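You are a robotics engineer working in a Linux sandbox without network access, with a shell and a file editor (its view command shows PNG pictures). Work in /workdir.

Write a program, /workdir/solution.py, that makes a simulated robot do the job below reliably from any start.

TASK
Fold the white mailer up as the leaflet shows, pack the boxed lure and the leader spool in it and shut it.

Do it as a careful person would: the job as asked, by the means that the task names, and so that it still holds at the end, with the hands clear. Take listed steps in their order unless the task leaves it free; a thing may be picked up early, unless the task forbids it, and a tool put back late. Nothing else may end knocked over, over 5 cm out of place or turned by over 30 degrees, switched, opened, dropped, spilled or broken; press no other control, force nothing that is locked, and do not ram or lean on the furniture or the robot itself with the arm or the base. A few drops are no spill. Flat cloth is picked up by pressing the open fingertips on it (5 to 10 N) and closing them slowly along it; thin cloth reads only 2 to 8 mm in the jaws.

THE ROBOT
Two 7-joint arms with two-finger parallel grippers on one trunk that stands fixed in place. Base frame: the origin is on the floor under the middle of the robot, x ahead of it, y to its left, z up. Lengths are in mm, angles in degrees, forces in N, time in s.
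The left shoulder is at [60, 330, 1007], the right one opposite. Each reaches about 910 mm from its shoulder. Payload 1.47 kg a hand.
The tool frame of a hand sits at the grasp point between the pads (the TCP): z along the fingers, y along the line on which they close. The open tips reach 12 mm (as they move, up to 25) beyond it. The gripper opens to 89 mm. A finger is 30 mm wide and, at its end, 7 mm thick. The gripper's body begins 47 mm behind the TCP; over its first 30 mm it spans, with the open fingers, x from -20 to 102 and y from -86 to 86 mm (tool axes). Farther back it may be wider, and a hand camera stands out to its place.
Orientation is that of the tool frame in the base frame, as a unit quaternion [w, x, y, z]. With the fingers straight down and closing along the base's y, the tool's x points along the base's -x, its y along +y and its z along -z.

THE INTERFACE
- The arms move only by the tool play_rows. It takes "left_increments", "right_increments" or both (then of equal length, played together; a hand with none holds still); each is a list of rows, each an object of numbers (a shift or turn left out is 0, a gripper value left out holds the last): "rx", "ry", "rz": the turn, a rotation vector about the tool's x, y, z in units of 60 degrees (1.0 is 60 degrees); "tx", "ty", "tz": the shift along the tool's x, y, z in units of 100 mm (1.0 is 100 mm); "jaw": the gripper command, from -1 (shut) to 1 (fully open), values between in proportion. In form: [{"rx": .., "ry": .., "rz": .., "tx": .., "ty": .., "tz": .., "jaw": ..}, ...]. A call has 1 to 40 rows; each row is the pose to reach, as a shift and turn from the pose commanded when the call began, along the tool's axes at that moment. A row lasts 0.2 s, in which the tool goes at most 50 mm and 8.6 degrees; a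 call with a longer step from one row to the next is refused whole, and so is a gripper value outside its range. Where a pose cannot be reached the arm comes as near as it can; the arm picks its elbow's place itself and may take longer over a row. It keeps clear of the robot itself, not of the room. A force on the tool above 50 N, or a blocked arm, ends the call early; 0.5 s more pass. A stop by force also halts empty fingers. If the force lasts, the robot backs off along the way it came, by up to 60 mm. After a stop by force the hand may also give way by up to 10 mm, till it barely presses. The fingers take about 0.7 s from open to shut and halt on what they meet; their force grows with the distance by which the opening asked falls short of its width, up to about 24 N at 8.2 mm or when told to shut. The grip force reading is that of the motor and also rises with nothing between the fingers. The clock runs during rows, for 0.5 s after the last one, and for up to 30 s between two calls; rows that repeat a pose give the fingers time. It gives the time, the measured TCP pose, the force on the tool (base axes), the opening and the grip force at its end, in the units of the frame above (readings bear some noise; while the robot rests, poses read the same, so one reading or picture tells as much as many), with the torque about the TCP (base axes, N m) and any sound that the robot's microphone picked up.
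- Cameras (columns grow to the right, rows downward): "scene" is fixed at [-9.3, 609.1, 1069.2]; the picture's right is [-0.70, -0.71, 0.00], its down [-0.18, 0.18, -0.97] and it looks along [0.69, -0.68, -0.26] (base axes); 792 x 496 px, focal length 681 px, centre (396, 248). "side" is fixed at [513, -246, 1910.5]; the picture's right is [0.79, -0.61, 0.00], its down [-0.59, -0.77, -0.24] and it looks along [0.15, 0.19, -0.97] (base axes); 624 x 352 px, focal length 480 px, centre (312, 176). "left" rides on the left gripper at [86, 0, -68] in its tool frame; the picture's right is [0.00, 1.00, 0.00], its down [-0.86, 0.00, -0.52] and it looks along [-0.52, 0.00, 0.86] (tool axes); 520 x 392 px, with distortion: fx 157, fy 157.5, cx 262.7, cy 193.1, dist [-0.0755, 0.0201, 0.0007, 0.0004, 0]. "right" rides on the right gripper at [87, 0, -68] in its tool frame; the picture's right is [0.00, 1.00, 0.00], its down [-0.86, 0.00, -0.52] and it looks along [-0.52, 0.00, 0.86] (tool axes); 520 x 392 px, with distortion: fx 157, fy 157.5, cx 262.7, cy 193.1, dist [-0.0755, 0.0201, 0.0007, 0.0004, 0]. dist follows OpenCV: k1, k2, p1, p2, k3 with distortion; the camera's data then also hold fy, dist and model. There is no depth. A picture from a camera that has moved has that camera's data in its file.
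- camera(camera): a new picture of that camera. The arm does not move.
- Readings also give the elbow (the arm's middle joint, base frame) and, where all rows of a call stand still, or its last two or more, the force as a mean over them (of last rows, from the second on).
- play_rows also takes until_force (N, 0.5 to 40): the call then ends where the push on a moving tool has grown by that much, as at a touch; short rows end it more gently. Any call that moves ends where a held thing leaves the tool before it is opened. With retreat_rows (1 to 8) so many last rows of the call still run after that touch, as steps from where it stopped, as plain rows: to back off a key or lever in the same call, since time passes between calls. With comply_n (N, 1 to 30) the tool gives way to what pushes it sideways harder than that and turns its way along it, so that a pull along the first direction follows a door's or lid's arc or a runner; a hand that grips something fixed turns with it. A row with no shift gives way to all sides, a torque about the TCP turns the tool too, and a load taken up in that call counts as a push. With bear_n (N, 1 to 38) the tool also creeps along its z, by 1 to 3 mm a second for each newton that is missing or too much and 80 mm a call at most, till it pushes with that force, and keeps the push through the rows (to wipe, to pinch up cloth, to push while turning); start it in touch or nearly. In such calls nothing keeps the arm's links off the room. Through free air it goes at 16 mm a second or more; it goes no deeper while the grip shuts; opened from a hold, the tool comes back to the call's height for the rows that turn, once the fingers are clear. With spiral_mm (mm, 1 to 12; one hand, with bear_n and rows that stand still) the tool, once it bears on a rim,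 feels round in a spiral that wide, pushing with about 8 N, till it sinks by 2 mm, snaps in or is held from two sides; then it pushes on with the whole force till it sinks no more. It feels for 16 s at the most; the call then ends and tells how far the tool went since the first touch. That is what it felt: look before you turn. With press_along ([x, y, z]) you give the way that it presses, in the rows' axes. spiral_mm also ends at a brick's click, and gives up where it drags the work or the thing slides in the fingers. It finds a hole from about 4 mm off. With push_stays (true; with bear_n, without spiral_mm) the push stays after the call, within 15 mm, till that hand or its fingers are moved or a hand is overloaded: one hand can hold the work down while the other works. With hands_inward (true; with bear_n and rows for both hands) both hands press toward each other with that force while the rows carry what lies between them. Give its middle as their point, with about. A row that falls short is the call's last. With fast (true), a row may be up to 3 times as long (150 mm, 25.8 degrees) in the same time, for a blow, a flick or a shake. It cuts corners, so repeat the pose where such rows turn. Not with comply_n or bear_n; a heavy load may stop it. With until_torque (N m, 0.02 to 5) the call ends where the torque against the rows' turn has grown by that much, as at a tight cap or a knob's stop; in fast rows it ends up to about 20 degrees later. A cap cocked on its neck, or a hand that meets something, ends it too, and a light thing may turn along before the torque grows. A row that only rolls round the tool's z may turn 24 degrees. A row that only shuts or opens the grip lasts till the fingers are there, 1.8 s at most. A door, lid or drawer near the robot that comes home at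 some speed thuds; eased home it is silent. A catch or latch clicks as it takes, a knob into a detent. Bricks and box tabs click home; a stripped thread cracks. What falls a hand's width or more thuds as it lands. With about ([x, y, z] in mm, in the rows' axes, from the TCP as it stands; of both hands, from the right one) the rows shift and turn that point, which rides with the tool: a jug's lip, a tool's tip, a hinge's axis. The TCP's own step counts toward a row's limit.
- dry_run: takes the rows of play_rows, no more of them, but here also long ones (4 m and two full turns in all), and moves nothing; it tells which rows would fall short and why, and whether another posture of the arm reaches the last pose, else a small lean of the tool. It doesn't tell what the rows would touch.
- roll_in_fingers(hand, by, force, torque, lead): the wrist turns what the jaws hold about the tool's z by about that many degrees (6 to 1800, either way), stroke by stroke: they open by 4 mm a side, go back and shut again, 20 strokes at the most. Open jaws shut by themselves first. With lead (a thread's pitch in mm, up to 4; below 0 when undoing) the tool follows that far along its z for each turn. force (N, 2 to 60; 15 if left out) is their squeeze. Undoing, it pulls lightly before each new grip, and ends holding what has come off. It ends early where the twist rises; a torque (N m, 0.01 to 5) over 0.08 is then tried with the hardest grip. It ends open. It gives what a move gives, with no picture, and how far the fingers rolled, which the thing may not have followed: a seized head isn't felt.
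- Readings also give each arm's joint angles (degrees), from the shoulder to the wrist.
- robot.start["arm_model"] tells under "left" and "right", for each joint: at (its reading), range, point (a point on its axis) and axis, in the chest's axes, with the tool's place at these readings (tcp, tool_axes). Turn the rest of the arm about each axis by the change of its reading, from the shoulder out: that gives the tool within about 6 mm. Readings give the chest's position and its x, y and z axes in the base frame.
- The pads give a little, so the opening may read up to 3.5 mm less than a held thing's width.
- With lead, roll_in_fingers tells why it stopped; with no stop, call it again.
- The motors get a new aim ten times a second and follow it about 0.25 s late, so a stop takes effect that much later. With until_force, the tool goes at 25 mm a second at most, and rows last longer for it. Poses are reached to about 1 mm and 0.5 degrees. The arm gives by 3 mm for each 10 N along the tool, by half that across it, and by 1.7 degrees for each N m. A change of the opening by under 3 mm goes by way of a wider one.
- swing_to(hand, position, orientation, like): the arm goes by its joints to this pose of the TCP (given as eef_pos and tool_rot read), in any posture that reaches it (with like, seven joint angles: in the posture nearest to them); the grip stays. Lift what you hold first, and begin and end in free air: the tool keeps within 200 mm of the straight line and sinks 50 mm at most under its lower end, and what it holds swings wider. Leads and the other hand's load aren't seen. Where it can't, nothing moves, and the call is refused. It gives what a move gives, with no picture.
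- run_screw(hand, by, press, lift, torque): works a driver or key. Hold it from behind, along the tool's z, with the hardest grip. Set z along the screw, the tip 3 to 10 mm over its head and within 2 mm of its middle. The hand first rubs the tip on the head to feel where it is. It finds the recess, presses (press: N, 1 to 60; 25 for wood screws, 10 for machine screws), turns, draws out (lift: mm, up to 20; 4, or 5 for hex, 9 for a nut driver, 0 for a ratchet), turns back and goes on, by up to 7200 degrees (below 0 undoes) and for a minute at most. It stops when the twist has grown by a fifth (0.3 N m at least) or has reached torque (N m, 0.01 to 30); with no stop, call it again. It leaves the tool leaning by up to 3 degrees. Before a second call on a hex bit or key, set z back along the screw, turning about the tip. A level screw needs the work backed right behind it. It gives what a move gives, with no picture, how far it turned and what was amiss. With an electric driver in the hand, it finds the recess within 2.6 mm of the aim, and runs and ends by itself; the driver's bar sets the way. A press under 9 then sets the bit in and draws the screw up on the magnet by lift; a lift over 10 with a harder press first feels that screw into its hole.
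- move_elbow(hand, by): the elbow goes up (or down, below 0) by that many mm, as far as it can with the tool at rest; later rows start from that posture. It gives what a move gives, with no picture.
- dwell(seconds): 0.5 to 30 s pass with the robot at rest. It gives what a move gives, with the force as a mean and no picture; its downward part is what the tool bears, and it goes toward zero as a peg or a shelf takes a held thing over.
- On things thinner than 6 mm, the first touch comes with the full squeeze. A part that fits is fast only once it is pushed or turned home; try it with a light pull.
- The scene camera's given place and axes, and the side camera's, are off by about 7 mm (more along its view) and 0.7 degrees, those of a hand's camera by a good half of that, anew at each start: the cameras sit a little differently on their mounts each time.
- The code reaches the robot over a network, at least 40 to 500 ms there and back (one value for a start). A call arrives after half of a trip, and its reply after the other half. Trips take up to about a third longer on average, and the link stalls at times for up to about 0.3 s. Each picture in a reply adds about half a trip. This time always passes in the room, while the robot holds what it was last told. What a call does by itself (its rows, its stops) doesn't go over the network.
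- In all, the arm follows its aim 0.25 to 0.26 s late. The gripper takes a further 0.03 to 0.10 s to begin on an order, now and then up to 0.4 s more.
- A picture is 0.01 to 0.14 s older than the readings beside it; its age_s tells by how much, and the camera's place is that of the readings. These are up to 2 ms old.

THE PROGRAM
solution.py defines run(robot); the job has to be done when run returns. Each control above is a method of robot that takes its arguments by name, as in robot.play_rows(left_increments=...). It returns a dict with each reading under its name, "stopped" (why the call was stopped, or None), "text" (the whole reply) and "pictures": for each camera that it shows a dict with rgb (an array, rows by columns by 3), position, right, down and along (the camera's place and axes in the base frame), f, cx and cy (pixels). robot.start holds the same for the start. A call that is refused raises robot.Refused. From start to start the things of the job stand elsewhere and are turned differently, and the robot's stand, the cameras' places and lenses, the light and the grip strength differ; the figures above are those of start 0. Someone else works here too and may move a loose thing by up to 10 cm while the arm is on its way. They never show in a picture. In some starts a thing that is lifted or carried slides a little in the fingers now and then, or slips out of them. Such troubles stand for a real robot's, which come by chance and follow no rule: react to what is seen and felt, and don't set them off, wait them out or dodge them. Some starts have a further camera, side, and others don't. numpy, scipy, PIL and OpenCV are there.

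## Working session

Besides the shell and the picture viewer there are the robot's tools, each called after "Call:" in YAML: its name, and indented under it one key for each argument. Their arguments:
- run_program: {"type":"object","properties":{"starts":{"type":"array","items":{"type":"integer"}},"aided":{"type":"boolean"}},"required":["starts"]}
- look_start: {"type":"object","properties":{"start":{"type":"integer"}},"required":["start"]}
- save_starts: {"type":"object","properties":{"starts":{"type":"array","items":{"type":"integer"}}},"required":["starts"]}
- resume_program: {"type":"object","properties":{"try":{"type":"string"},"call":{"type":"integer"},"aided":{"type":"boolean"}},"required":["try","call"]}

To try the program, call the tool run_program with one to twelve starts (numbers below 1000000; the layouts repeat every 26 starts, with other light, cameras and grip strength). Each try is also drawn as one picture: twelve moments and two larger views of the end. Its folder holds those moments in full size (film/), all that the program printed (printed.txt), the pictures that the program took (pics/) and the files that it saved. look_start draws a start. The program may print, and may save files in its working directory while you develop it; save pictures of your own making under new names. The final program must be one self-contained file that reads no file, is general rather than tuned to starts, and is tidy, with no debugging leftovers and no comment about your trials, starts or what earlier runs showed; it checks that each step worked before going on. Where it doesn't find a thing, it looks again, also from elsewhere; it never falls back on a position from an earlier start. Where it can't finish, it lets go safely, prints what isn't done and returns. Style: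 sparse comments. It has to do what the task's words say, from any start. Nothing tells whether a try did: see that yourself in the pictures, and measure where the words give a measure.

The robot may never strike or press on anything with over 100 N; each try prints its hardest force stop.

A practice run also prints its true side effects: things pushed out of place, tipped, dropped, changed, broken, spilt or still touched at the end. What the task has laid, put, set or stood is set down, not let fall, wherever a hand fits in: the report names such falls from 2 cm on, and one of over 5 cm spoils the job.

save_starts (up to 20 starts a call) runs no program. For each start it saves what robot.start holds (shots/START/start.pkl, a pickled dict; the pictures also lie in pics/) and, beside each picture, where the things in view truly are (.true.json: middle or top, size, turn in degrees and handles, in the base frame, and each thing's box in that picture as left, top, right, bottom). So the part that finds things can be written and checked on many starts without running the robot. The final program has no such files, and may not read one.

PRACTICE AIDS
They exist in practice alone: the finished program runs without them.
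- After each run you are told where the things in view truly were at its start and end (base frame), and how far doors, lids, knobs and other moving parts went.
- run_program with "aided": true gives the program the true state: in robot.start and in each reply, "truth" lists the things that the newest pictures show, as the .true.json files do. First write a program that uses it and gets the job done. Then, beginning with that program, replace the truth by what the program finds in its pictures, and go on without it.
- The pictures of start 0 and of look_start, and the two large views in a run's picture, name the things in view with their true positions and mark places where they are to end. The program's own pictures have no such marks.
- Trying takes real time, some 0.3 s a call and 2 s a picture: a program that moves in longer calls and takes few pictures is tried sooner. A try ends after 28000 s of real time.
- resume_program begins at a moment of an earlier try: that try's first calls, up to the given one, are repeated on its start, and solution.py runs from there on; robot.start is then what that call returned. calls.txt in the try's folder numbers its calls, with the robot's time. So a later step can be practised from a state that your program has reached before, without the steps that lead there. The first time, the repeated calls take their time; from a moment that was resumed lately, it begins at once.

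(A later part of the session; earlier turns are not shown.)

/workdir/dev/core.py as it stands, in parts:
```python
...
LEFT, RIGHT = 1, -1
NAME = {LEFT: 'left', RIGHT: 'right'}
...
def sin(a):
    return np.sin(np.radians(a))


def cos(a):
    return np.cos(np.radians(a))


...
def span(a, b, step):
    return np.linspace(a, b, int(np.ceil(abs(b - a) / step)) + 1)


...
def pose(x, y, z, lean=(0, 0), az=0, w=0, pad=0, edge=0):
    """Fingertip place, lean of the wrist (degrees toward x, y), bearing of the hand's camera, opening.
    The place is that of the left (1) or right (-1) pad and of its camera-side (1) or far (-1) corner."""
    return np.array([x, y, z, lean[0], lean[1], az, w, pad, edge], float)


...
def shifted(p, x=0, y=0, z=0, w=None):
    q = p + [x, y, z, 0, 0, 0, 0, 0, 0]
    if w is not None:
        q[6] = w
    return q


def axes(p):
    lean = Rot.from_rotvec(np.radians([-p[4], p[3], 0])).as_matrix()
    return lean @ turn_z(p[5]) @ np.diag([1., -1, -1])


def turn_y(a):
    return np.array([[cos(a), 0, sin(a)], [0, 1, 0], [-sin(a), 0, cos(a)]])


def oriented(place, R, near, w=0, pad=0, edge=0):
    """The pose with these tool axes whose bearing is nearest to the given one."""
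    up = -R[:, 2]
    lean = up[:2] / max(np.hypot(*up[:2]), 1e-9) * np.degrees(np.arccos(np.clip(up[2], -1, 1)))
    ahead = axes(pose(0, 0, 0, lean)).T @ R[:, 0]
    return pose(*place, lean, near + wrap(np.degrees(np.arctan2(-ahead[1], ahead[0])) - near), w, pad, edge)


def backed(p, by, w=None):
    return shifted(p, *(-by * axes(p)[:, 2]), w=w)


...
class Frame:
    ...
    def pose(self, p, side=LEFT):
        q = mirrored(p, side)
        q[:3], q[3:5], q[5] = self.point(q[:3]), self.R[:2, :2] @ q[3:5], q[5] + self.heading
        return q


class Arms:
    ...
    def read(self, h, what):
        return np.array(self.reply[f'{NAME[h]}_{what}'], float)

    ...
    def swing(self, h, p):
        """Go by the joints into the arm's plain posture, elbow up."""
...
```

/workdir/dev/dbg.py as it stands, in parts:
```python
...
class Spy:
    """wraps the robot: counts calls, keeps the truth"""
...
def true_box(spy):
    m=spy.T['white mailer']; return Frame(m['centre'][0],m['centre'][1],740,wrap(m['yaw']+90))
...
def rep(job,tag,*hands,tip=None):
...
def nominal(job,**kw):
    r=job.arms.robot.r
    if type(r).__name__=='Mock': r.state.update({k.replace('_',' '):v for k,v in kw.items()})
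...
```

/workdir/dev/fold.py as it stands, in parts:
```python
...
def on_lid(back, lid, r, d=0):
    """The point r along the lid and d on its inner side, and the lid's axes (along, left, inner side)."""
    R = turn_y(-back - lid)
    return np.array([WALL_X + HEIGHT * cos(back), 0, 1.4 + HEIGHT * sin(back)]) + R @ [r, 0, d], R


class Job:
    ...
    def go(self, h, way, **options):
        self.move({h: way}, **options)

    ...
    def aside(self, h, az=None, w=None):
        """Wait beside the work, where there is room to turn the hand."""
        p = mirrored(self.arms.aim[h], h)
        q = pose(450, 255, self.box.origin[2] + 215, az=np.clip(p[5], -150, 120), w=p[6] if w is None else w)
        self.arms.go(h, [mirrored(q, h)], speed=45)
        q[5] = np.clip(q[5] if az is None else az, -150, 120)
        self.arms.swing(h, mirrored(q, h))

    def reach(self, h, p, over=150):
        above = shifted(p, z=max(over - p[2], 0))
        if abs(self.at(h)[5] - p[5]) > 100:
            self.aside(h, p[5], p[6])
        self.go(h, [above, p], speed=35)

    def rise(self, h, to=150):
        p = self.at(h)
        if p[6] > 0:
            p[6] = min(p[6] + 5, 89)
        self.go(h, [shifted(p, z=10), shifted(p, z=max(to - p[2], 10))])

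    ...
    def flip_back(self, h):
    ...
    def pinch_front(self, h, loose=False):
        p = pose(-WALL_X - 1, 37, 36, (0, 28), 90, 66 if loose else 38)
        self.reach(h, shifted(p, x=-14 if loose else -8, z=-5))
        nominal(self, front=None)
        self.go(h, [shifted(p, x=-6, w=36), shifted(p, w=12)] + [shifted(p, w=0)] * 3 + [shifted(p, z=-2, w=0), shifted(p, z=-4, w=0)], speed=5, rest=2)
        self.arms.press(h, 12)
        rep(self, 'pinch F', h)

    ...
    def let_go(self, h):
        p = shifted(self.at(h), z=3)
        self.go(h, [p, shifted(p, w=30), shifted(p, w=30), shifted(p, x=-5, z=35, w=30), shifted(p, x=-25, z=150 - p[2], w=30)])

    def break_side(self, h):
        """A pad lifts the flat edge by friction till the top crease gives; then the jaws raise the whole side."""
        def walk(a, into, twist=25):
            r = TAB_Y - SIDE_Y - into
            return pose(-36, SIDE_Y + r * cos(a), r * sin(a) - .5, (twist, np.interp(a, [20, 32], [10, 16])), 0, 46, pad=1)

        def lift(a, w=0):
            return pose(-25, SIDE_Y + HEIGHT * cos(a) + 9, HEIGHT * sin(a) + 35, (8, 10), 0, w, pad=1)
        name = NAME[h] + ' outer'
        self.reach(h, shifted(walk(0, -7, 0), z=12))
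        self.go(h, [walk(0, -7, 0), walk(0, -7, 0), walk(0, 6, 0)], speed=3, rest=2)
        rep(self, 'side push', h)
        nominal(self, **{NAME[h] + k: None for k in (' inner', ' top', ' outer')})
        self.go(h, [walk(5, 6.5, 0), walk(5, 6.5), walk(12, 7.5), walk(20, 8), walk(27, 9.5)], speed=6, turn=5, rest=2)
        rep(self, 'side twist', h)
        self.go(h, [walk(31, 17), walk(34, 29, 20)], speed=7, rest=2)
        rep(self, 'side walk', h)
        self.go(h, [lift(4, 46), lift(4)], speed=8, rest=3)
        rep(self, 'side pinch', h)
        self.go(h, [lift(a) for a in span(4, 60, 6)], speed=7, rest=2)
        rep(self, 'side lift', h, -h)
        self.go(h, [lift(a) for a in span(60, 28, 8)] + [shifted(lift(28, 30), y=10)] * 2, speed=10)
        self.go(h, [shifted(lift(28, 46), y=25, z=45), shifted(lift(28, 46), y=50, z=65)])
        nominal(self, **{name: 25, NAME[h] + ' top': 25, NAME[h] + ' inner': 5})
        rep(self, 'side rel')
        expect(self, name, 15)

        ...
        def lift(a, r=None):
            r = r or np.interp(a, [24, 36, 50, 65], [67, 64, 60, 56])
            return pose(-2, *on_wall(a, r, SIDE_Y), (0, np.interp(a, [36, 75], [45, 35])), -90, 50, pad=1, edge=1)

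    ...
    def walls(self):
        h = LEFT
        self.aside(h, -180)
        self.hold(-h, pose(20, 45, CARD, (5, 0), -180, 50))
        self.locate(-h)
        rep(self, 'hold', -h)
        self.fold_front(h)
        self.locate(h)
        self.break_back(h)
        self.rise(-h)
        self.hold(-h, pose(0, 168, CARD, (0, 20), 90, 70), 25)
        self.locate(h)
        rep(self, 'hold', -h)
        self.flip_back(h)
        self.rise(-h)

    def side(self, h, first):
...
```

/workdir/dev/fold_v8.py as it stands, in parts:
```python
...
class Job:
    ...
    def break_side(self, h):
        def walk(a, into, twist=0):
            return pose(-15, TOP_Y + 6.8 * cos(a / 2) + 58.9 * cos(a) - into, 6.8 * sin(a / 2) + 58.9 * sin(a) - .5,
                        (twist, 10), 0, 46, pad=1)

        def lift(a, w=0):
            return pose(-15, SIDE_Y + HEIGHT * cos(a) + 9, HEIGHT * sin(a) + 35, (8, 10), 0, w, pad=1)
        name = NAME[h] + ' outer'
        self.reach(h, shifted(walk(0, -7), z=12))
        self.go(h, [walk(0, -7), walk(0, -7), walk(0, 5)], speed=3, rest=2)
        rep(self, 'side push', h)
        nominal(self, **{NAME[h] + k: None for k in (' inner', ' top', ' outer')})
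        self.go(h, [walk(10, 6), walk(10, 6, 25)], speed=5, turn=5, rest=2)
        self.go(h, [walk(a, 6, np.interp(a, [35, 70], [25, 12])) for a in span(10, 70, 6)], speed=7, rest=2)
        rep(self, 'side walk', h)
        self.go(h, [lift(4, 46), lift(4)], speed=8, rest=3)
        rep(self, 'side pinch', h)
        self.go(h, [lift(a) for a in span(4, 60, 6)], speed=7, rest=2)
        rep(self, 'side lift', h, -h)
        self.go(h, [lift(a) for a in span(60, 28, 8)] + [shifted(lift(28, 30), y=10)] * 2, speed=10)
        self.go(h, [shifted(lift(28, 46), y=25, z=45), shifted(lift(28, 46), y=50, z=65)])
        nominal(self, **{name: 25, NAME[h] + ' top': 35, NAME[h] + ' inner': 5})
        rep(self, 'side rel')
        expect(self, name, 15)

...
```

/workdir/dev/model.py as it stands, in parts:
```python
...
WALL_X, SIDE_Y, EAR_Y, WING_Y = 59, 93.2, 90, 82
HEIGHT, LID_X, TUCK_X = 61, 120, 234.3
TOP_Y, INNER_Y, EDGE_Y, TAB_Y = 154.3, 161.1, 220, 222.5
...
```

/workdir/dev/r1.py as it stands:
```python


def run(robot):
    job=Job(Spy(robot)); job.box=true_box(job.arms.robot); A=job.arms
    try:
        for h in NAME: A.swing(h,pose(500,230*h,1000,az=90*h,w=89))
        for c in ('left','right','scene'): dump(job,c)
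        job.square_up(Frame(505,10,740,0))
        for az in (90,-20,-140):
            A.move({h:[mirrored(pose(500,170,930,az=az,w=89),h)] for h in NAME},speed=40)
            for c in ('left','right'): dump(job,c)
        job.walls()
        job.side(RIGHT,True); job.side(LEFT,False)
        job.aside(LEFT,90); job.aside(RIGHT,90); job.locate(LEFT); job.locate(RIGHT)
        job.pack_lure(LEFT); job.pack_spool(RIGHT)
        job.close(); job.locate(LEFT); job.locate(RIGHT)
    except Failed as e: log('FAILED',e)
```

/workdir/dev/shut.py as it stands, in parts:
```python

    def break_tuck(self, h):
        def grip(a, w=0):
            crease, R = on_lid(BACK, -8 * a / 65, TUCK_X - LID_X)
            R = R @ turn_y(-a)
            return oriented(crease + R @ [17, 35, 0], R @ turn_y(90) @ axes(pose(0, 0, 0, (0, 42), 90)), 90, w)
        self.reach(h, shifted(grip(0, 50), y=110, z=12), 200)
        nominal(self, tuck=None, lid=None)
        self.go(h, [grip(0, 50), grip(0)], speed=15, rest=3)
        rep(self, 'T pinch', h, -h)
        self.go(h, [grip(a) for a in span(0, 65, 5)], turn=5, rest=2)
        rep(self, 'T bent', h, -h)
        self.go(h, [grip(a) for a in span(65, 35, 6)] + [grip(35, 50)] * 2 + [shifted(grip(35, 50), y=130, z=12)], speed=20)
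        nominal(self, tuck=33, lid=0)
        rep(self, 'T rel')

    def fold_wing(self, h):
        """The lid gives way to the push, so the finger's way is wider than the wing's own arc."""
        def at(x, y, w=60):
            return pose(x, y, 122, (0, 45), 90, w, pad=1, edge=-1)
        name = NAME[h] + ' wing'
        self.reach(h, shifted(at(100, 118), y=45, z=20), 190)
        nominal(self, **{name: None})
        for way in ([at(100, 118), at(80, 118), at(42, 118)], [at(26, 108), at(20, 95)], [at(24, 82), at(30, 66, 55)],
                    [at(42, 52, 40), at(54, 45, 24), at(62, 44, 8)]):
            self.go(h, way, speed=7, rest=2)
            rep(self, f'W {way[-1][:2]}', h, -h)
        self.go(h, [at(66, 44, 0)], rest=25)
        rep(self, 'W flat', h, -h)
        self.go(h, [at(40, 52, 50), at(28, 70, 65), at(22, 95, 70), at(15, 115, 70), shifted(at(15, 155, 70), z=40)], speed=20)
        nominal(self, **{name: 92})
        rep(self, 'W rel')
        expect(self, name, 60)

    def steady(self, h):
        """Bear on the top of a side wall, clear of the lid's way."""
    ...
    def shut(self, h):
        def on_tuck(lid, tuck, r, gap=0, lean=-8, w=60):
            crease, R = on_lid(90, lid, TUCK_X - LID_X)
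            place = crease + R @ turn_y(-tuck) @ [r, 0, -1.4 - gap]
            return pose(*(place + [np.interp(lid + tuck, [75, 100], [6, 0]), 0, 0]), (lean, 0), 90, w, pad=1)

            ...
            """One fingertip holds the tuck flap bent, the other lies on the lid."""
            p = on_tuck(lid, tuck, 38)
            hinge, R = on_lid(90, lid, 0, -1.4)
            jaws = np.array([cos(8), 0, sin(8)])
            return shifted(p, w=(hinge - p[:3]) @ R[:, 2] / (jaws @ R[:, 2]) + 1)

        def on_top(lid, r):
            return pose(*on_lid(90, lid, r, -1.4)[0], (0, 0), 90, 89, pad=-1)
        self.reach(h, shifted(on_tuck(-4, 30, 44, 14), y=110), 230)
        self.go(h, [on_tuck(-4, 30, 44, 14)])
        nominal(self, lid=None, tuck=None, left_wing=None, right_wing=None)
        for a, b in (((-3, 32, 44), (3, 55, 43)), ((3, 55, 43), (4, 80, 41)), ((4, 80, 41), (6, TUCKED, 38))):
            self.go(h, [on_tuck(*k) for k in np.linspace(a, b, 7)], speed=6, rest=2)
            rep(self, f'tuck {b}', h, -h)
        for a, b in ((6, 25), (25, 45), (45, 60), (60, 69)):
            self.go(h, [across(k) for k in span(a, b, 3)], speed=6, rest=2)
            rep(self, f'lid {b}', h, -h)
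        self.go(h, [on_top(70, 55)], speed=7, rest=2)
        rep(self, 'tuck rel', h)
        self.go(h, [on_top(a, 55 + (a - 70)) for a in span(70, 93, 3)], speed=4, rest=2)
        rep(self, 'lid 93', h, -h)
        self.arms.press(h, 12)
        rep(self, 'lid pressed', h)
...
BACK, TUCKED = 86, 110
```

```bash
W=190 /workdir/lg 200 118 | grep -v err; W=190 /workdir/lg 28 128
```

```text
== runs/053_start118
[8] slid: lF[ 0.9 -0.7  4.3] w0 rF[ 1.5 -3.1  6.3] w0 M[507, -99, 741, 0, 0]
[10] squared:
[13] slid: lF[-0.8 -1.1  6.2] w0 rF[-1.6 -5.5  8.9] w0 M[511, -27, 741, 1, 0]
[15] squared:
[18] slid: lF[-1.1 -2.   5. ] w0 rF[ 0.5 -2.3  5.5] w0 M[506, 21, 741, -1, 0]
[20] squared:
[37] hold: rF[-3.2 -2.1 20.1] w52
[39] F up: lF[-2.7  0.5 -2.7] w0 F=38 B=3 M[509, 23, 744, -3, 3]
[40] F flip: lF[-7.2  1.5  9.1] w0 lfe=-16 F=142 rfe=-16 B=0 M[510, 24, 741, -3, 0]
[41] F rel: lfe=-3 F=74 rfe=-3
[46] B push: lF[4.9 1.4 0.7] w71
[47] B twist: lF[ 3.   0.6 -0.3] w71 B=3 L=3
[48] B up: lF[1.6 0.5 0.1] w70 lw=8 B=57 L=11 M[508, 23, 741, -2, 0]
[49] B rel: lw=1 B=22 L=0
[58] hold: rF[-4.  -0.4 23.2] w74
[60] B flip: lF[ 3.2  2.9 13.2] w0 lbe=-8 B=141 rbe=-8
[61] B flip: lF[ 3.6  2.4 21.5] w0 lbe=-31 B=150 rbe=-31
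[62] B flip: lF[ 0.2  3.8 22. ] w0 lbe=-76 F=60 B=162 rbe=-76 L=-4
[63] B rel: lbe=-41 B=98 rbe=-41 L=0
[70] pinch F: lF[-0.7  0.  10.9] w3 F=90 B=95 M[509, 1, 742, -1, 0]
[77] right back ear 45: rF[ 2.9 -1.9  2.1] w0 rbe=33 M[588, 10, 742, 0, 0]
[78] right back ear: rF[-0.6 -0.1  0.4] w0 B=89 rbe=146
[79] ear rel: B=87 rbe=77
[81] right front ear 45: rF[-1.2 -0.7  0.4] w0 rfe=37 M[591, 12, 742, 1, 0]
[82] right front ear: rF[ 0.5 -1.1  0.1] w0 rfe=149
[83] ear rel: rfe=79
[86] side push: rF[-0.8 -6.   3.3] w47
[87] side twist: rF[ 1.3 -4.4  1.7] w46 ro=5 rt=22 ri=16 M[591, 15, 741, 1, 0]
[88] side walk: rF[-0.1 -1.6  0.4] w46 ro=8 rt=35 ri=24
[89] side pinch: rF[-0.9  2.1  0.2] w3 rt=46 M[592, 13, 741, 1, 0]
[90] side lift: rF[-1.  -1.4 -1.1] w3 lF[1.1 0.8 7.3] w3 lo=2 rfe=86 ro=55 rt=18 ri=5 B=83 rbe=83 M[592, 11, 744, 1, 2]
[92] side rel: rfe=81 ro=32 rt=22 ri=10 rbe=77 M[591, 12, 741, 0, 0]
  [95] STOP stopped in row 4 (right hand): the held thing left the tool; the commanded pose is now the measured one
[96] side 90: rF[-2.3 -3.4  9. ] w51 lF[0.  1.2 6.8] w3 rfe=90 ro=90 B=82 rbe=90
  [97] STOP stopped in row 3 (right hand): the held thing left the tool; the commanded pose is now the measured one
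[98] roll 45: rF[-2.1 -2.3 -0.2] w51 lF[1.9 1.6 4.6] w3 rt=35 ri=14 M[592, 13, 743, 2, 1]
[99] roll 70: rF[ 0.2 -0.9  2.4] w55 lF[0.6 1.8 3.6] w3 rt=48 ri=22 M[590, 13, 741, 1, 0]
[100] roll 82: rF[ 0.2 -0.1  1.8] w59 lF[0.1 1.9 4.5] w3 rt=61 M[588, 12, 741, 0, 0]
[101] roll 110: rF[ 0.2 -0.5  2.3] w51 lF[-0.3  1.4  4.5] w3 rt=79 ri=29 B=83
[102] roll 155: rF[ 0.9 -1.   3.5] w32 lF[-0.3  1.1  4.3] w3 rt=92 ri=62
[103] clamp: rF[-0.4 -1.1  6.4] w13 lF[-0.1  1.2  4.3] w3 tip[ -4.9 -87.8   9.5] rt=70 ri=106 B=85
[104] clamp: rF[-5.9 -6.2 17.9] w9 lF[0.5 1.2 3.8] w3 tip[ -4.9 -90.4   9.4] rt=72
  [105] heard: click, click
[105] clamp: rF[-6.9 -7.1 21.8] w9 lF[0.9 1.2 4. ] w3 tip[ -4.  -90.3   5.9] rt=80 ri=100
[106] free: rF[-0.   0.5 -0.8] w30 lF[-0.4  2.3  4.7] w3
[107] side rel:
[108] all rel:
[117] pinch F: rF[-1.8 -0.6 11.7] w3
[120] left back ear 45: lF[ 0.7 -0.   0.2] w0 lbe=40
[121] left back ear: lF[-0.5  0.2 -0. ] w0 lbe=146
[122] ear rel: lbe=77
[124] left front ear 45: lF[-1.1  0.6 -0. ] w0 lfe=43 M[590, 12, 742, 0, 0]
[125] left front ear: lF[ 0.6  0.4 -0. ] w0 lfe=144
[126] ear rel: lfe=75
[129] side push: lF[-0.8  5.4  3.1] w47 M[588, 13, 742, 0, 0]
[130] side twist: lF[0.3 4.4 1.8] w46 li=16 lt=22 lo=4 M[589, 11, 741, 0, 0]
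[131] side walk: lF[-0.2  1.7  0.4] w46 li=20 lt=36 lo=9
[132] side pinch: lF[-0.9 -2.8  0.3] w3 lt=49 M[589, 13, 741, 0, 0]
[133] side lift: lF[-0.5  0.1 -3. ] w3 rF[0.8 1.2 8.5] w3 li=5 lt=18 lo=56 lbe=84 lfe=86 M[590, 16, 744, 0, 2]
[135] side rel: li=8 lt=23 lo=31 lbe=77 lfe=80 M[590, 14, 742, 0, 1]
  [138] STOP stopped in row 3 (left hand): the held thing left the tool; the commanded pose is now the measured one
[139] side 90: lF[-0.4  1.6  7.8] w50 rF[ 0.7 -0.6  7.7] w3 lo=88 lbe=89 lfe=89 M[590, 12, 741, 0, 0]
[140] roll 45: lF[-0.6  1.1  0.9] w50 rF[ 0.3 -0.6  7.8] w3 li=11 lt=33 lo=90
[141] roll 70: lF[-0.2  1.4  1.9] w54 rF[ 0.2 -0.5  7.7] w4 li=18 lt=52
[142] roll 82: lF[0.1 0.  1.8] w58 rF[-0.2 -1.1  7.6] w4 lt=63
[143] roll 110: lF[ 0.3 -0.   1.7] w51 rF[-0.4 -1.1  7.7] w4 lt=89
[144] roll 155: lF[ 0.2 -0.5  2.2] w31 rF[-0.4 -1.   7.1] w4 li=59 lt=96
  [145] STOP stopped in row 14 (left hand): the held thing left the tool; the commanded pose is now the measured one
  [145] heard: click, click
[146] clamp: lF[-0.3 -3.4 -0.4] w10 rF[-0.7  2.1  5.9] w3 tip[-7.9 90.2  6.9] li=99 lt=82
[147] clamp: lF[-5.3 -0.8 11.3] w10 rF[0.1 2.7 6.7] w3 tip[-7.3 89.5  7.3]
[148] clamp: lF[-9.2  1.5 20.6] w10 rF[0.6 3.1 5.9] w3 tip[-6.1 90.4  6.2]
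[149] free: lF[ 0.1  0.1 -0.3] w30 rF[-1.1  1.3  7.7] w3
[150] side rel:
[151] all rel:
boxed lure [814. 281. 740.] 755.5904975580357
  [164] STOP stopped in row 4 (left hand): the force on the tool changed by as much as was asked; the commanded pose now li
[166] on thing: lF[-1.7 -0.1  4.5] w0
[167] dragged: lF[ 1.3 -0.5  5.4] w0
boxed lure [680. 290. 740.] 621.2889826803627
[176] picked: lF[ 0.1 -0.  -0.4] w44
[180] lure in: lF[ 0.2 -0.3 -0.3] w44
[183] gap: lF[-1.4 -0.2  3. ] w0 tip[-46.3  -1.1  15.7]
[184] pushed: lF[ 0.5 -0.4  0.1] w0 tip[ 4.8 -2.  13.1] M[605, 11, 741, 1, 0]
lure [33.  -2.6  0. ]
leader spool [ 720. -341.  740.] 660.09166030181
[195] picked: rF[-0.   0.1 -0.4] w54
[199] spool in: rF[-0.  -0.1 -0.1] w54
spool [-21.    0.4   0. ]
[209] pinch F: lF[-0.9 -0.2  9.1] w3 M[605, 9, 741, 1, 0]
[216] W [ 42. 118.]: rF[ 1.6 -0.2 -0.4] w59 lF[-1.5  2.2 12.1] w3 B=91 rw=16 M[543, 12, 743, 0, 1]
[217] W [20. 95.]: rF[ 1.2 -2.3 -0.6] w60 lF[-1.   2.2 12.3] w3 rw=65 L=5
[218] W [30. 66.]: rF[-0.2 -2.8  0.3] w55 lF[ 0.7  0.9 11.8] w3 rw=125 L=2
[219] W [62. 44.]: rF[-2.  -1.9  0.3] w10 lF[ 0.8  1.2 11.1] w3 rw=172 L=-3 M[545, 13, 741, 1, 0]
[220] W flat: rF[-3.5 -2.4  1.7] w8 lF[ 1.1  1.  10.3] w3 L=4
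[221] W rel: B=84 rw=102 L=-1
[228] pinch F: rF[-2.6 -1.4 11.3] w3 M[543, 13, 741, 1, 0]
[231] T pinch: lF[0.6 1.4 0.1] w3 rF[-2.5 -1.4 10.9] w3 L=2
[232] T bent: lF[-1.6  1.4  2.9] w3 rF[-1.  -0.6  9.3] w3 L=-3 T=62
[233] T rel:
[235] W [ 42. 118.]: lF[ 2.   0.3 -0.7] w60 rF[-2.4 -1.2  9.2] w4 lw=20 B=91 M[543, 14, 743, 1, 2]
[236] W [20. 95.]: lF[ 1.   1.8 -0.2] w60 rF[-1.4 -0.9  8.9] w4 li=97 lw=69
[237] W [30. 66.]: lF[0.5 2.1 0.1] w55 rF[-0.  -0.6  8.5] w4 lw=121 L=2 M[545, 13, 742, 0, 1]
[238] W [62. 44.]: lF[-2.3  0.6  0.3] w10 rF[ 0.3 -1.1  8.5] w4 lw=172 L=-4 T=30
[239] W flat: lF[-2.8  1.8  0.1] w8 rF[ 0.9 -1.1  7.7] w4 L=2
[240] W rel: lw=102 B=87 L=-1
[247] steady: lF[-3.4  0.7 19.4] w73 tip[-3.2 87.2 65.4]
[255] tuck (3, 55, 43): rF[-0.1 -0.4  2.3] w60 lF[-3.1  0.7 18.9] w73 L=10 T=48
[256] tuck (4, 80, 41): rF[-0.8 -0.4  4. ] w60 lF[-2.8  0.7 18.3] w73 B=91 L=14 T=47
[257] tuck (6, 110, 38): rF[-0.4 -0.2  4.4] w60 lF[-2.9  1.1 18. ] w73 L=26 T=35
[258] lid 25: rF[1.1 0.2 1. ] w40 lF[-3.2  1.8 18.1] w73 L=45 T=30
[259] lid 45: rF[0.4 0.7 0.9] w48 lF[-3.4  1.4 17.9] w73 L=65
[260] lid 60: rF[0.3 0.2 1.3] w63 lF[-3.   1.6 17.7] w73 L=79
[261] lid 69: rF[-1.8 -0.1  3.1] w79 lF[-3.1  1.2 17.5] w73 L=87 T=28
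[262] tuck rel: rF[-0.2  0.2  0.6] w89 L=75 T=30
[263] lid 93: rF[ 4.7 -0.6  7.3] w89 lF[-2.6  1.7 17.3] w73 L=87 T=27
[265] lid pressed: rF[ 2.6 -1.6  9.6] w89 T=25
[267] lid rel: L=54 M[540, 12, 741, 0, 0]
[271] end:
[273] end:
== runs/053_start128
   err [-1.7 -0.5 -0.1]
[222] T pinch: lF[-0.6 -0.2  2. ] w2 rF[-1.5 -1.6 10.6] w3 L=-4
[223] T bent: lF[-1.4  0.3  3.4] w3 rF[-0.2 -0.6  9.3] w3 B=84 T=62
[224] T rel:
[226] W [ 42. 118.]: lF[ 2.3  0.  -0.3] w60 rF[-1.7 -1.   9.3] w3 B=91 lw=19 M[536, 13, 743, 1, 2]
[227] W [20. 95.]: lF[ 1.8  2.1 -1.3] w60 rF[-1.3 -0.6  9.2] w3 lw=67
[228] W [30. 66.]: lF[-0.   2.1  0.2] w55 rF[ 0.1 -0.1  8.6] w3 L=1 lw=124
[229] W [62. 44.]: lF[-2.7  1.3  0.3] w8 rF[ 0.8 -0.5  8.4] w3 L=-0 lw=172 T=30 M[538, 11, 741, -1, 0]
[230] W flat: lF[-3.   1.1  0.3] w8 rF[ 0.8 -0.4  8.1] w3
[231] W rel: B=88 lw=103
   err [1.7 0.7 0.1]
[238] steady: lF[-2.5  1.1 19. ] w73 tip[ 0.4 85.5 65.9]
   err [-0.1 -0.7 -0.4]
[246] tuck (3, 55, 43): rF[0.4 0.6 1.6] w60 lF[-2.9  1.4 19.2] w73 L=9 T=46
[247] tuck (4, 80, 41): rF[-0.3 -0.4  3.9] w61 lF[-2.9  1.  19. ] w73 B=90 L=14 T=48
[248] tuck (6, 110, 38): rF[-1.2  0.2  6.4] w63 lF[-2.9  1.4 18.7] w73 L=10 T=60
[249] lid 25: rF[-0.7 -1.1  5. ] w44 lF[-2.8  1.3 18.8] w73 L=24 T=50
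[250] lid 45: rF[-3.  -0.   4.3] w52 lF[-2.6  1.3 18.3] w73 L=44 T=42
[251] lid 60: rF[ 1.  -0.2  1.3] w62 lF[-2.6  1.3 18.4] w73 L=76 T=32
[252] lid 69: rF[-2.  -1.3  4.5] w79 lF[-2.7  1.2 18.2] w73 L=87 T=29
[253] tuck rel: rF[0.1 0.1 0.8] w89 L=75 T=31
[254] lid 93: rF[ 2.6 -1.4  8.1] w89 lF[-2.4  1.4 18.2] w73 L=87 T=28
[256] lid pressed: rF[ 2.5 -2.1  9.1] w89 T=26
[258] lid rel: L=54 M[534, 11, 741, 0, 0]
[262] end:
[264] end:
   err [-0.8 -1.   0.4]
   err [ 1.2 -0.8 -0.5]
```

```bash
cd /workdir; tail -5 runs/053_start105/elbow.txt; grep -n "^5[345] " runs/053_start110/elbow.txt; ls runs/053_start105/film | tail -3; diff dev/fold_v9.py dev/fold.py | head -60
```

```text
50 e[ 284  358 1202] t[698 202 871] j[-12  39  20  84  18  54  98] | e[ 208 -294 1264] t[ 507 -158  763] j[ 12  20   3 129  38  28  74]
51 e[ 284  358 1202] t[698 202 871] j[-12  39  20  84  18  54  98] | e[ 208 -294 1264] t[ 507 -158  763] j[ 12  20   3 129  38  28  74]
52 e[ 284  358 1202] t[698 202 871] j[-12  39  20  84  18  54  98] | e[ 209 -295 1262] t[ 506 -158  763] j[ 12  20   3 130  39  28  74]
54 e[ 352  309 1073] t[757 119 796] j[ 0 68 28 46 -7 65 12] | e[ 209 -295 1262] t[ 506 -158  763] j[ 12  20   3 130  39  28  74]
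55 e[ 181  342 1276] t[524  97 881] j[-24  16  47 121  10  41  12] | e[ 205 -292 1263] t[ 509 -159  765] j[ 13  20   3 130  38  28  75]
40:54 e[ 353  280 1031] t[763 102 795] j[ 4 76 28 30 -8 72 10] | e[ 201 -293 1265] t[ 500 -157  764] j[ 13  19   4 132  40  26  75]
41:55 e[ 262  326 1228] t[544  31 797] j[ -8  34  37 113  -2  30  21] | e[ 201 -293 1265] t[ 500 -157  763] j[ 13  19   4 132  40  26  75]
09_98s.png
10_111s.png
11_121s.png
163,165c163,165
<     def pinch_front(self, h):
<         p = pose(-WALL_X - 1, 37, 36, (0, 28), 90, 66)
<         self.reach(h, shifted(p, x=-14, z=-5))
---
>     def pinch_front(self, h, loose=False):
>         p = pose(-WALL_X - 1, 37, 36, (0, 28), 90, 66 if loose else 38)
>         self.reach(h, shifted(p, x=-14 if loose else -8, z=-5))
180,182c180,182
<     def let_go(self, h, w=46):
<         p = self.at(h)
<         self.go(h, [shifted(p, z=3), shifted(p, z=3, w=w), shifted(p, z=3, w=w), shifted(p, z=150 - p[2], w=w)])
---
>     def let_go(self, h):
>         p = shifted(self.at(h), z=3)
>         self.go(h, [p, shifted(p, w=30), shifted(p, w=30), shifted(p, x=-5, z=35, w=30), shifted(p, x=-25, z=150 - p[2], w=30)])
187,188c187,188
<             r = EDGE_Y - SIDE_Y - into
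<             return pose(-15, SIDE_Y + r * cos(a), r * sin(a) - .5, (twist, 10), 0, 46, pad=1)
---
>             r = TAB_Y - SIDE_Y - into
>             return pose(-36, SIDE_Y + r * cos(a), r * sin(a) - .5, (twist, np.interp(a, [20, 32], [10, 16])), 0, 46, pad=1)
191c191
<             return pose(-15, SIDE_Y + HEIGHT * cos(a) + 9, HEIGHT * sin(a) + 35, (8, 10), 0, w, pad=1)
---
>             return pose(-25, SIDE_Y + HEIGHT * cos(a) + 9, HEIGHT * sin(a) + 35, (8, 10), 0, w, pad=1)
194c194
<         self.go(h, [walk(0, -7, 0), walk(0, -7, 0), walk(0, 5, 0)], speed=3, rest=2)
---
>         self.go(h, [walk(0, -7, 0), walk(0, -7, 0), walk(0, 6, 0)], speed=3, rest=2)
197c197
<         self.go(h, [walk(5, 6.5, 0), walk(5, 6.5), walk(12, 7.5), walk(20, 8, 22), walk(28, 9.5, 17)], speed=6, turn=5, rest=2)
---
>         self.go(h, [walk(5, 6.5, 0), walk(5, 6.5), walk(12, 7.5), walk(20, 8), walk(27, 9.5)], speed=6, turn=5, rest=2)
199c199
<         self.go(h, [walk(32, 16, 15), walk(36, 27, 12)], speed=7, rest=2)
---
>         self.go(h, [walk(31, 17), walk(34, 29, 20)], speed=7, rest=2)
212,213c212,214
<         def lift(a, r=56):
<             return pose(-2, *on_wall(a, r, SIDE_Y), (0, 35), -90, 50, pad=1, edge=1)
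---
>         def lift(a, r=None):
>             r = r or np.interp(a, [24, 36, 50, 65], [67, 64, 60, 56])
>             return pose(-2, *on_wall(a, r, SIDE_Y), (0, np.interp(a, [36, 75], [45, 35])), -90, 50, pad=1, edge=1)
224c225
<         self.go(h, [lift(12, 68)] + [lift(a) for a in span(22, 90, 9)], speed=10, rest=2)
---
>         self.go(h, [lift(14, 74)] + [lift(a) for a in span(24, 90, 8)], speed=10, rest=2)
266c267
<         self.pinch_front(-h)
---
>         self.pinch_front(-h, first)
```

View /workdir/runs/053_start105/film.png

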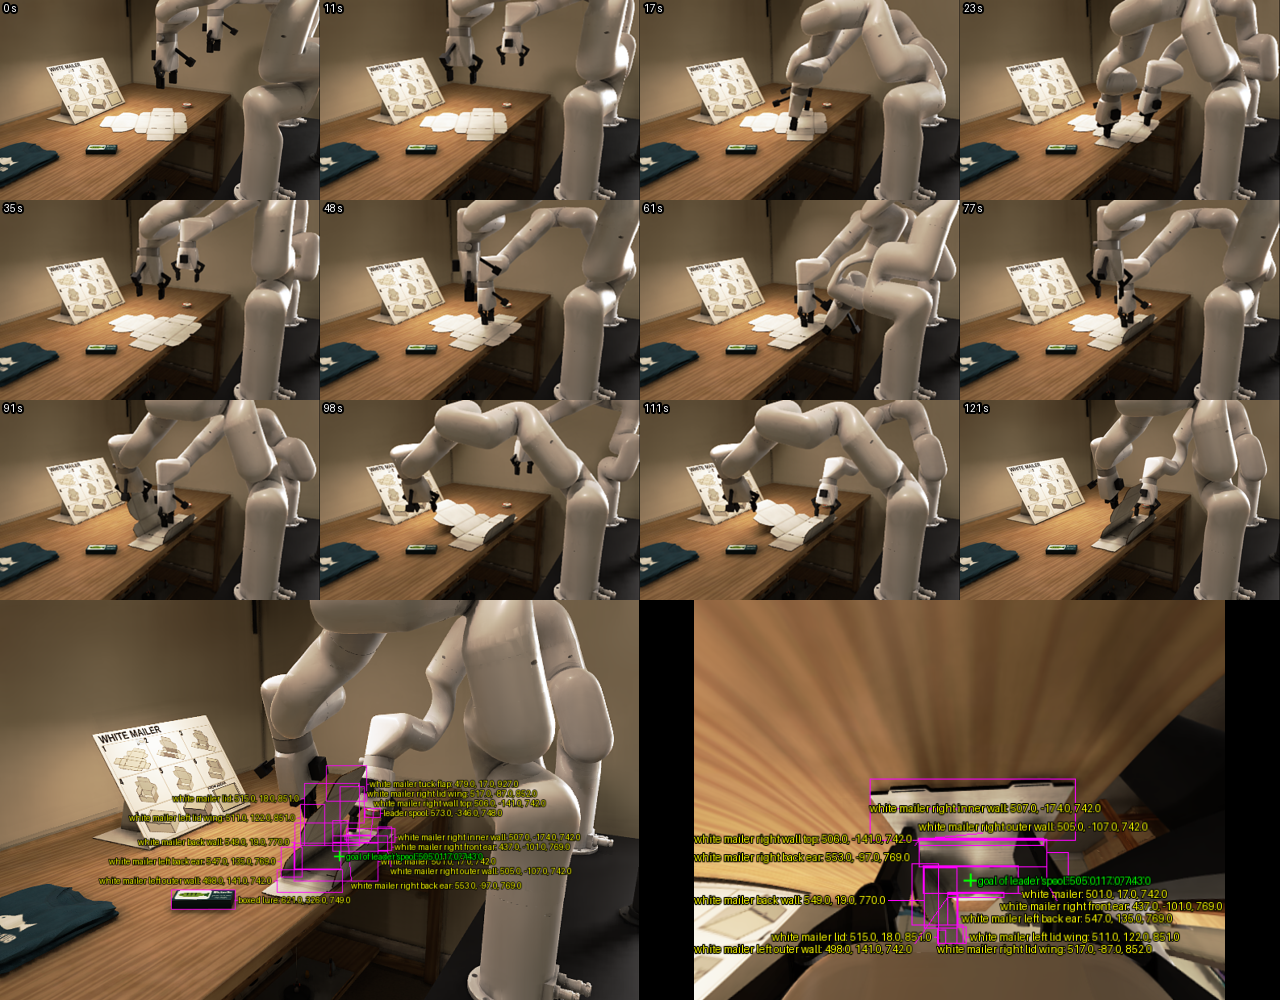

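```bash
cd /workdir; tail -4 runs/053_start105/calls.txt | cut -c1-600; cat runs/053_start105/printed.txt | tail -5; ls runs/053_start105 runs/053_start105/pics | head -60; grep -h "B flip" runs/05[0-3]*/log.txt | awk 'NR%3==1' | cut -c1-120 | head -30
```

```text
52 111.9 s play_rows
53 112.0 s camera
54 116.6 s play_rows
55 121.4 s play_rows
runs/053_start105:
calls.txt
elbow.txt
film
film.png
log.txt
pics
printed.txt
solution.py
view_003.pkl
view_004.pkl
view_005.pkl
view_010.pkl
view_015.pkl
view_017.pkl
view_018.pkl
view_020.pkl
view_021.pkl
view_023.pkl
view_024.pkl
view_032.pkl
view_037.pkl
view_053.pkl

runs/053_start105/pics:
000_left.json
000_left.png
000_right.json
000_right.png
000_scene.json
000_scene.png
000_side.json
000_side.png
005_left.json
005_left.png
006_right.json
006_right.png
007_scene.json
007_scene.png
014_left.json
014_left.png
020_left.json
020_left.png
023_left.json
023_left.png
024_right.json
024_right.png
026_left.json
026_left.png
027_right.json
027_right.png
030_left.json
030_left.png
031_right.json
031_right.png
041_right.json
041_right.png
048_left.json
048_left.png
070_left.json
[45] B flip: lF[ 4.   2.8 12.7] w0 rbe=-8 B=141 lbe=-8
[45] B flip: lF[ 3.5  3.  13.8] w0 lbe=-8 B=141 rbe=-8
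[45] B flip: lF[ 3.5  2.3 12.1] w0 lbe=-7 B=141 rbe=-7
[45] B flip: lF[ 3.2  2.6 13.6] w0 lbe=-8 B=141 rbe=-8
[45] B flip: lF[ 3.7  3.5 14.1] w0 rbe=-9 B=141 lbe=-9 M[512, 10, 741, -1, 0]
[50] B flip: lF[ 2.9  2.9 12.5] w0 lbe=-7 B=141 rbe=-7
[45] B flip: lF[ 3.2  2.5 11.3] w0 lbe=-7 B=140 rbe=-7
[50] B flip: lF[ 3.   2.6 11.9] w0 lbe=-7 B=141 rbe=-7 M[508, 13, 741, -3, 0]
[45] B flip: lF[ 3.4  3.6 13.9] w0 lbe=-8 B=141 rbe=-8
[40] B flip: lF[ 3.2  2.2 12.1] w0 rbe=-7 lbe=-7 B=141
[50] B flip: lF[ 3.1  3.1 13.1] w0 lbe=-8 B=141 rbe=-8
[45] B flip: lF[ 3.3  2.3 12.3] w0 lbe=-7 B=140 rbe=-7
[45] B flip: lF[ 2.6  2.7 11.1] w0 lbe=-6 B=140 rbe=-6
[45] B flip: lF[ 3.1  3.  13.3] w0 lbe=-8 rbe=-8 B=141
[40] B flip: lF[ 3.1  3.2 12.7] w0 lbe=-8 B=141 rbe=-8
[45] B flip: lF[ 3.1  2.6 13.9] w0 lbe=-8 B=141 rbe=-8
[45] B flip: lF[ 3.1  2.7 11.3] w0 lbe=-7 B=140 rbe=-7
[46] B flip: lF[ 2.9  2.9 12.9] w0 rbe=-7 lbe=-7 B=141
[55] B flip: lF[ 3.6  3.  13.6] w0 rbe=-8 B=141 lbe=-8
[55] B flip: lF[ 3.7  2.4 12.7] w0 rbe=-8 B=141 lbe=-8
[55] B flip: lF[ 3.6  2.8 11.4] w0 lbe=-7 B=140 rbe=-7
[60] B flip: lF[ 3.2  2.9 13.2] w0 lbe=-8 B=141 rbe=-8
[55] B flip: lF[ 3.6  2.2 14.1] w0 lbe=-9 B=142 rbe=-9 M[508, 1, 741, 0, 0]
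[50] B flip: lF[ 2.8  3.3 12.4] w0 rbe=-7 B=141 lbe=-7
[55] B flip: lF[ 3.3  2.8 11.7] w0 rbe=-7 B=140 lbe=-7
```

```bash
cd /workdir/dev; cp fold.py fold_v10.py; cp shut.py shut_v5.py; python3 - <<'E'
s=open('fold.py').read()
a=s.index("        def walk(a, into, twist=25):"); b=s.index("        def lift(a, w=0):")
s=s[:a]+'''        def walk(a, into, twist=0, under=0):
            r = TAB_Y - SIDE_Y - into
            lean = np.interp(a, [15, 28], [10, 16]) if under else 10
            return backed(pose(-30, SIDE_Y + r * cos(a), r * sin(a) - .5, (twist, lean), 0, 46, pad=1), -under)

'''+s[b:]
a=s.index("        self.reach(h, shifted(walk(0, -7, 0), z=12))"); b=s.index("        self.go(h, [lift(4, 46), lift(4)]")
s=s[:a]+'''        self.reach(h, shifted(walk(0, -7), z=12))
        self.go(h, [walk(0, -7), walk(0, -7), walk(0, 6)], speed=3, rest=2)
        rep(self, 'side push', h)
        nominal(self, **{NAME[h] + k: None for k in (' inner', ' top', ' outer')})
        self.go(h, [walk(5, 6.5), walk(5, 6.5, 22), walk(12, 7.5, 22), walk(20, 8, 22), walk(26, 9, 22)], speed=6, turn=5, rest=3)
        rep(self, 'side twist', h, tip=h)
        self.go(h, [walk(22, -2, 22), walk(14, -14, 15), walk(7.5, -12, 5, 12)], speed=10, rest=2)
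        rep(self, 'side off', h)
        self.go(h, [walk(a, into, 5, 12) for a, into in ((7.5, 3), (12, 5.5), (18, 7), (24, 10))], speed=6, rest=2)
        rep(self, 'side again', h, tip=h)
        self.go(h, [walk(28, 17, 5, 12), walk(31, 29, 5, 12)], speed=7, rest=2)
        rep(self, 'side walk', h)
'''+s[b:]
s=s.replace('''        self.flip_back(h)
        self.rise(-h)''','''        self.flip_back(h)
        self.aside(h, 90)
        self.rise(-h)''')
open('fold.py','w').write(s)
s=open('shut.py').read()
a=s.index("    def break_tuck"); b=s.index("    def fold_wing")
s=s[:a]+'''    def break_tuck(self, h):
        def grip(a, w=0):
            crease, R = on_lid(BACK, -min(a / 8, 8), TUCK_X - LID_X)
            R = R @ turn_y(-a)
            return oriented(crease + R @ [TR, TY, 0], R @ turn_y(90) @ axes(pose(0, 0, 0, (0, TL), TAZ)), TAZ + TK * a, w)
        self.reach(h, shifted(grip(0, 50), y=110, z=12), 200)
        nominal(self, tuck=None, lid=None)
        self.go(h, [grip(0, 50), grip(0)], speed=15, rest=3)
        rep(self, 'T pinch', h, -h)
        self.go(h, [grip(a) for a in span(0, 104, 5)], turn=6, rest=2)
        rep(self, 'T bent', h, -h)
        self.go(h, [grip(a) for a in span(104, 58, 6)] + [grip(58, 40)] * 2 + [shifted(grip(58, 40), y=130, z=12)], speed=20)
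        nominal(self, tuck=55, lid=0)
        rep(self, 'T rel')

'''+s[b:]
s+='''import os
TR,TY,TL,TAZ,TK=eval(os.environ.get('TT','17,35,42,90,0'))
'''
open('shut.py','w').write(s)
open('r5.py','w').write('''

def run(robot):
    job=Job(Spy(robot)); job.box=true_box(job.arms.robot); A=job.arms
    for h in NAME: A.swing(h,pose(500,230*h,1000,az=90*h,w=89))
    nominal(job,front=90,back=86,**{s+'_'+k:90 for s in('left','right') for k in('outer','top','inner','front_ear','back_ear')},right_wing=102)
    h=LEFT; job.aside(h,90,50); job.pinch_front(-h); rep(job,'x'); job.break_tuck(h); job.fold_wing(h); job.steady(h); job.let_go(-h); job.aside(RIGHT,90); rep(job,'y'); job.shut(RIGHT)
''')
E
sed -i 's/^NOISE=1/NOISE=0/' dbg.py; ./mk fold.py pack.py shut.py r5.py; for t in 17,35,42,90,0 17,45,60,90,0 17,50,70,90,0 17,45,60,-90,0 17,50,75,-90,0; do echo "== $t"; TT=$t python3 mock.py "(540,10,740,0)" 2>&1| grep "^T\|Error" | cut -c1-170; done
```

```text
== 17,35,42,90,0
T rel: l.tip-lw=2
== 17,45,60,90,0
T bent: l.body-lw=6 l.tip-lw=3
T rel: l.body-lw=6 l.tip-lw=-0
== 17,50,70,90,0
T bent: l.link-lw=-1 l.body-lw=-1 l.tip-lw=-1
T rel: l.tip-lw=-1 l.body-lw=-1 l.link-lw=-1
== 17,45,60,-90,0
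T bent: l.j7=-75 l.tip-lw=3
T rel: l.j7=-75 l.tip-lw=-0
== 17,50,75,-90,0
T bent: l.j7=-67 l.link-lw=-1 l.body-lw=-1 l.tip-lw=-1
T rel: l.j7=-67 l.body-lw=-1 l.link-lw=-1 l.tip-lw=-1
```

```bash
cd /workdir/dev; python3 - <<'E'
s=open('shut.py').read()
s=s[:s.index('import os')]
s=s.replace("R @ [TR, TY, 0]","R @ [17, 35, 0]").replace("(0, TL), TAZ)), TAZ + TK * a, w)","(0, 42), 90)), 90, w)")
s=s.replace("[shifted(grip(58, 40), y=130, z=12)]","[backed(grip(58, 40), 70), shifted(backed(grip(58, 40), 70), y=80)]")
s=s.replace("on_tuck(-4, 30, 44, 14)","on_tuck(-4, 42, 44, 14)").replace("(((-3, 32, 44), (3, 55, 43)), ((3, 55, 43), (4, 80, 41)), ((4, 80, 41), (6, TUCKED, 38)))","(((-3, 48, 44), (0, 70, 43)), ((0, 70, 43), (2, 90, 41)), ((2, 90, 41), (4, TUCKED, 38)))").replace("((6, 25), (25, 45)","((4, 25), (25, 45)")
open('shut.py','w').write(s)
E
./mk fold.py pack.py shut.py r5.py; python3 mock.py "(540,10,740,0)" "T bent" "tuck (2" "tuck (4" "lid 45" "lid 69"| cut -c1-170; ./mk fold.py pack.py shut.py r1.py; python3 mock.py "(505,10,740,0)" | cut -c1-170 | head -32;  sed -i 's/^NOISE=0/NOISE=1/' dbg.py; ./mk fold.py pack.py shut.py r1.py
```

```text
pinch F: r.link-F=3
T bent: 
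W [62. 44.]: l.link-L=-1 l.tip-L=-0
W flat: l.tip-L=-1 l.link-L=-1
W rel: l.link-L=-1
steady: l.tip-lo=-1 l.tip-lbe=-1 l.tip-li=-1
y: l.tip-lbe=-1 l.tip-lo=-1 l.tip-li=-1
tuck (0, 70, 43): l.tip-lbe=-1 l.tip-lo=-1 l.tip-li=-1
tuck (2, 90, 41): l.tip-lbe=-1 l.tip-lo=-1 l.tip-li=-1
tuck (4, 110, 38): l.tip-lbe=-1 l.tip-lo=-1 l.tip-li=-1
lid 25: l.tip-lbe=-1 l.tip-lo=-1 l.tip-li=-1
lid 45: l.tip-lbe=-1 l.tip-lo=-1 l.tip-li=-1
lid 60: l.tip-lbe=-1 l.tip-lo=-1 l.tip-li=-1
lid 69: l.tip-lbe=-1 l.tip-lo=-1 l.tip-li=-1
tuck rel: l.tip-lbe=-1 l.tip-lo=-1 l.tip-li=-1
lid 93: l.tip-lbe=-1 l.tip-lo=-1 l.tip-li=-1
lid pressed: l.tip-lbe=-1 l.tip-lo=-1 l.tip-li=-1
lid rel: l.tip-lbe=-1 l.tip-lo=-1 l.tip-li=-1
rows 439
F up: l.sing=9 l.cam-table=-23 l.link-table=-16 l.body-table=-2
F flip: l.sing=5 HANDS=29
F rel: l.sing=5 HANDS=29
hold: r.link-table=11
B flip: r.link-table=11 l.stretch=50
B flip: r.link-table=11
B flip: r.link-table=11
B rel: r.link-table=11
pinch F: r.link-table=11
right back ear: r.link-rw=1 r.body-rw=5
ear rel: r.body-rw=5 r.link-rw=1
side 90: r.tip-rfe=2
roll 82: r.j7=12
clamp: r.link-rbe=2 r.tip-rbe=3
clamp: r.tip-rbe=0 r.link-rbe=-1
clamp: r.tip-rbe=0 r.link-rbe=-1
free: r.tip-rbe=0 r.link-rbe=-1
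seat: r.tip-ro=2 r.tip-ri=1
pinch F: r.link-F=5
side pinch: l.cam-lw=1
side lift: l.cam-lw=5
side rel: l.cam-lw=5
side 90: l.tip-lfe=2
roll 82: l.j7=10
roll 110: l.j7=11
clamp: l.link-lbe=2 l.tip-lbe=3
clamp: l.tip-lbe=-0 l.link-lbe=-1
clamp: l.tip-lbe=-0 l.link-lbe=-1
free: l.tip-lbe=-0 l.link-lbe=-1
seat: l.tip-lo=2 l.tip-li=1
gap: l.link-F=3 l.link-L=1 l.tip-F=2
pushed: l.link-F=2 l.body-L=1 l.link-L=-1
```

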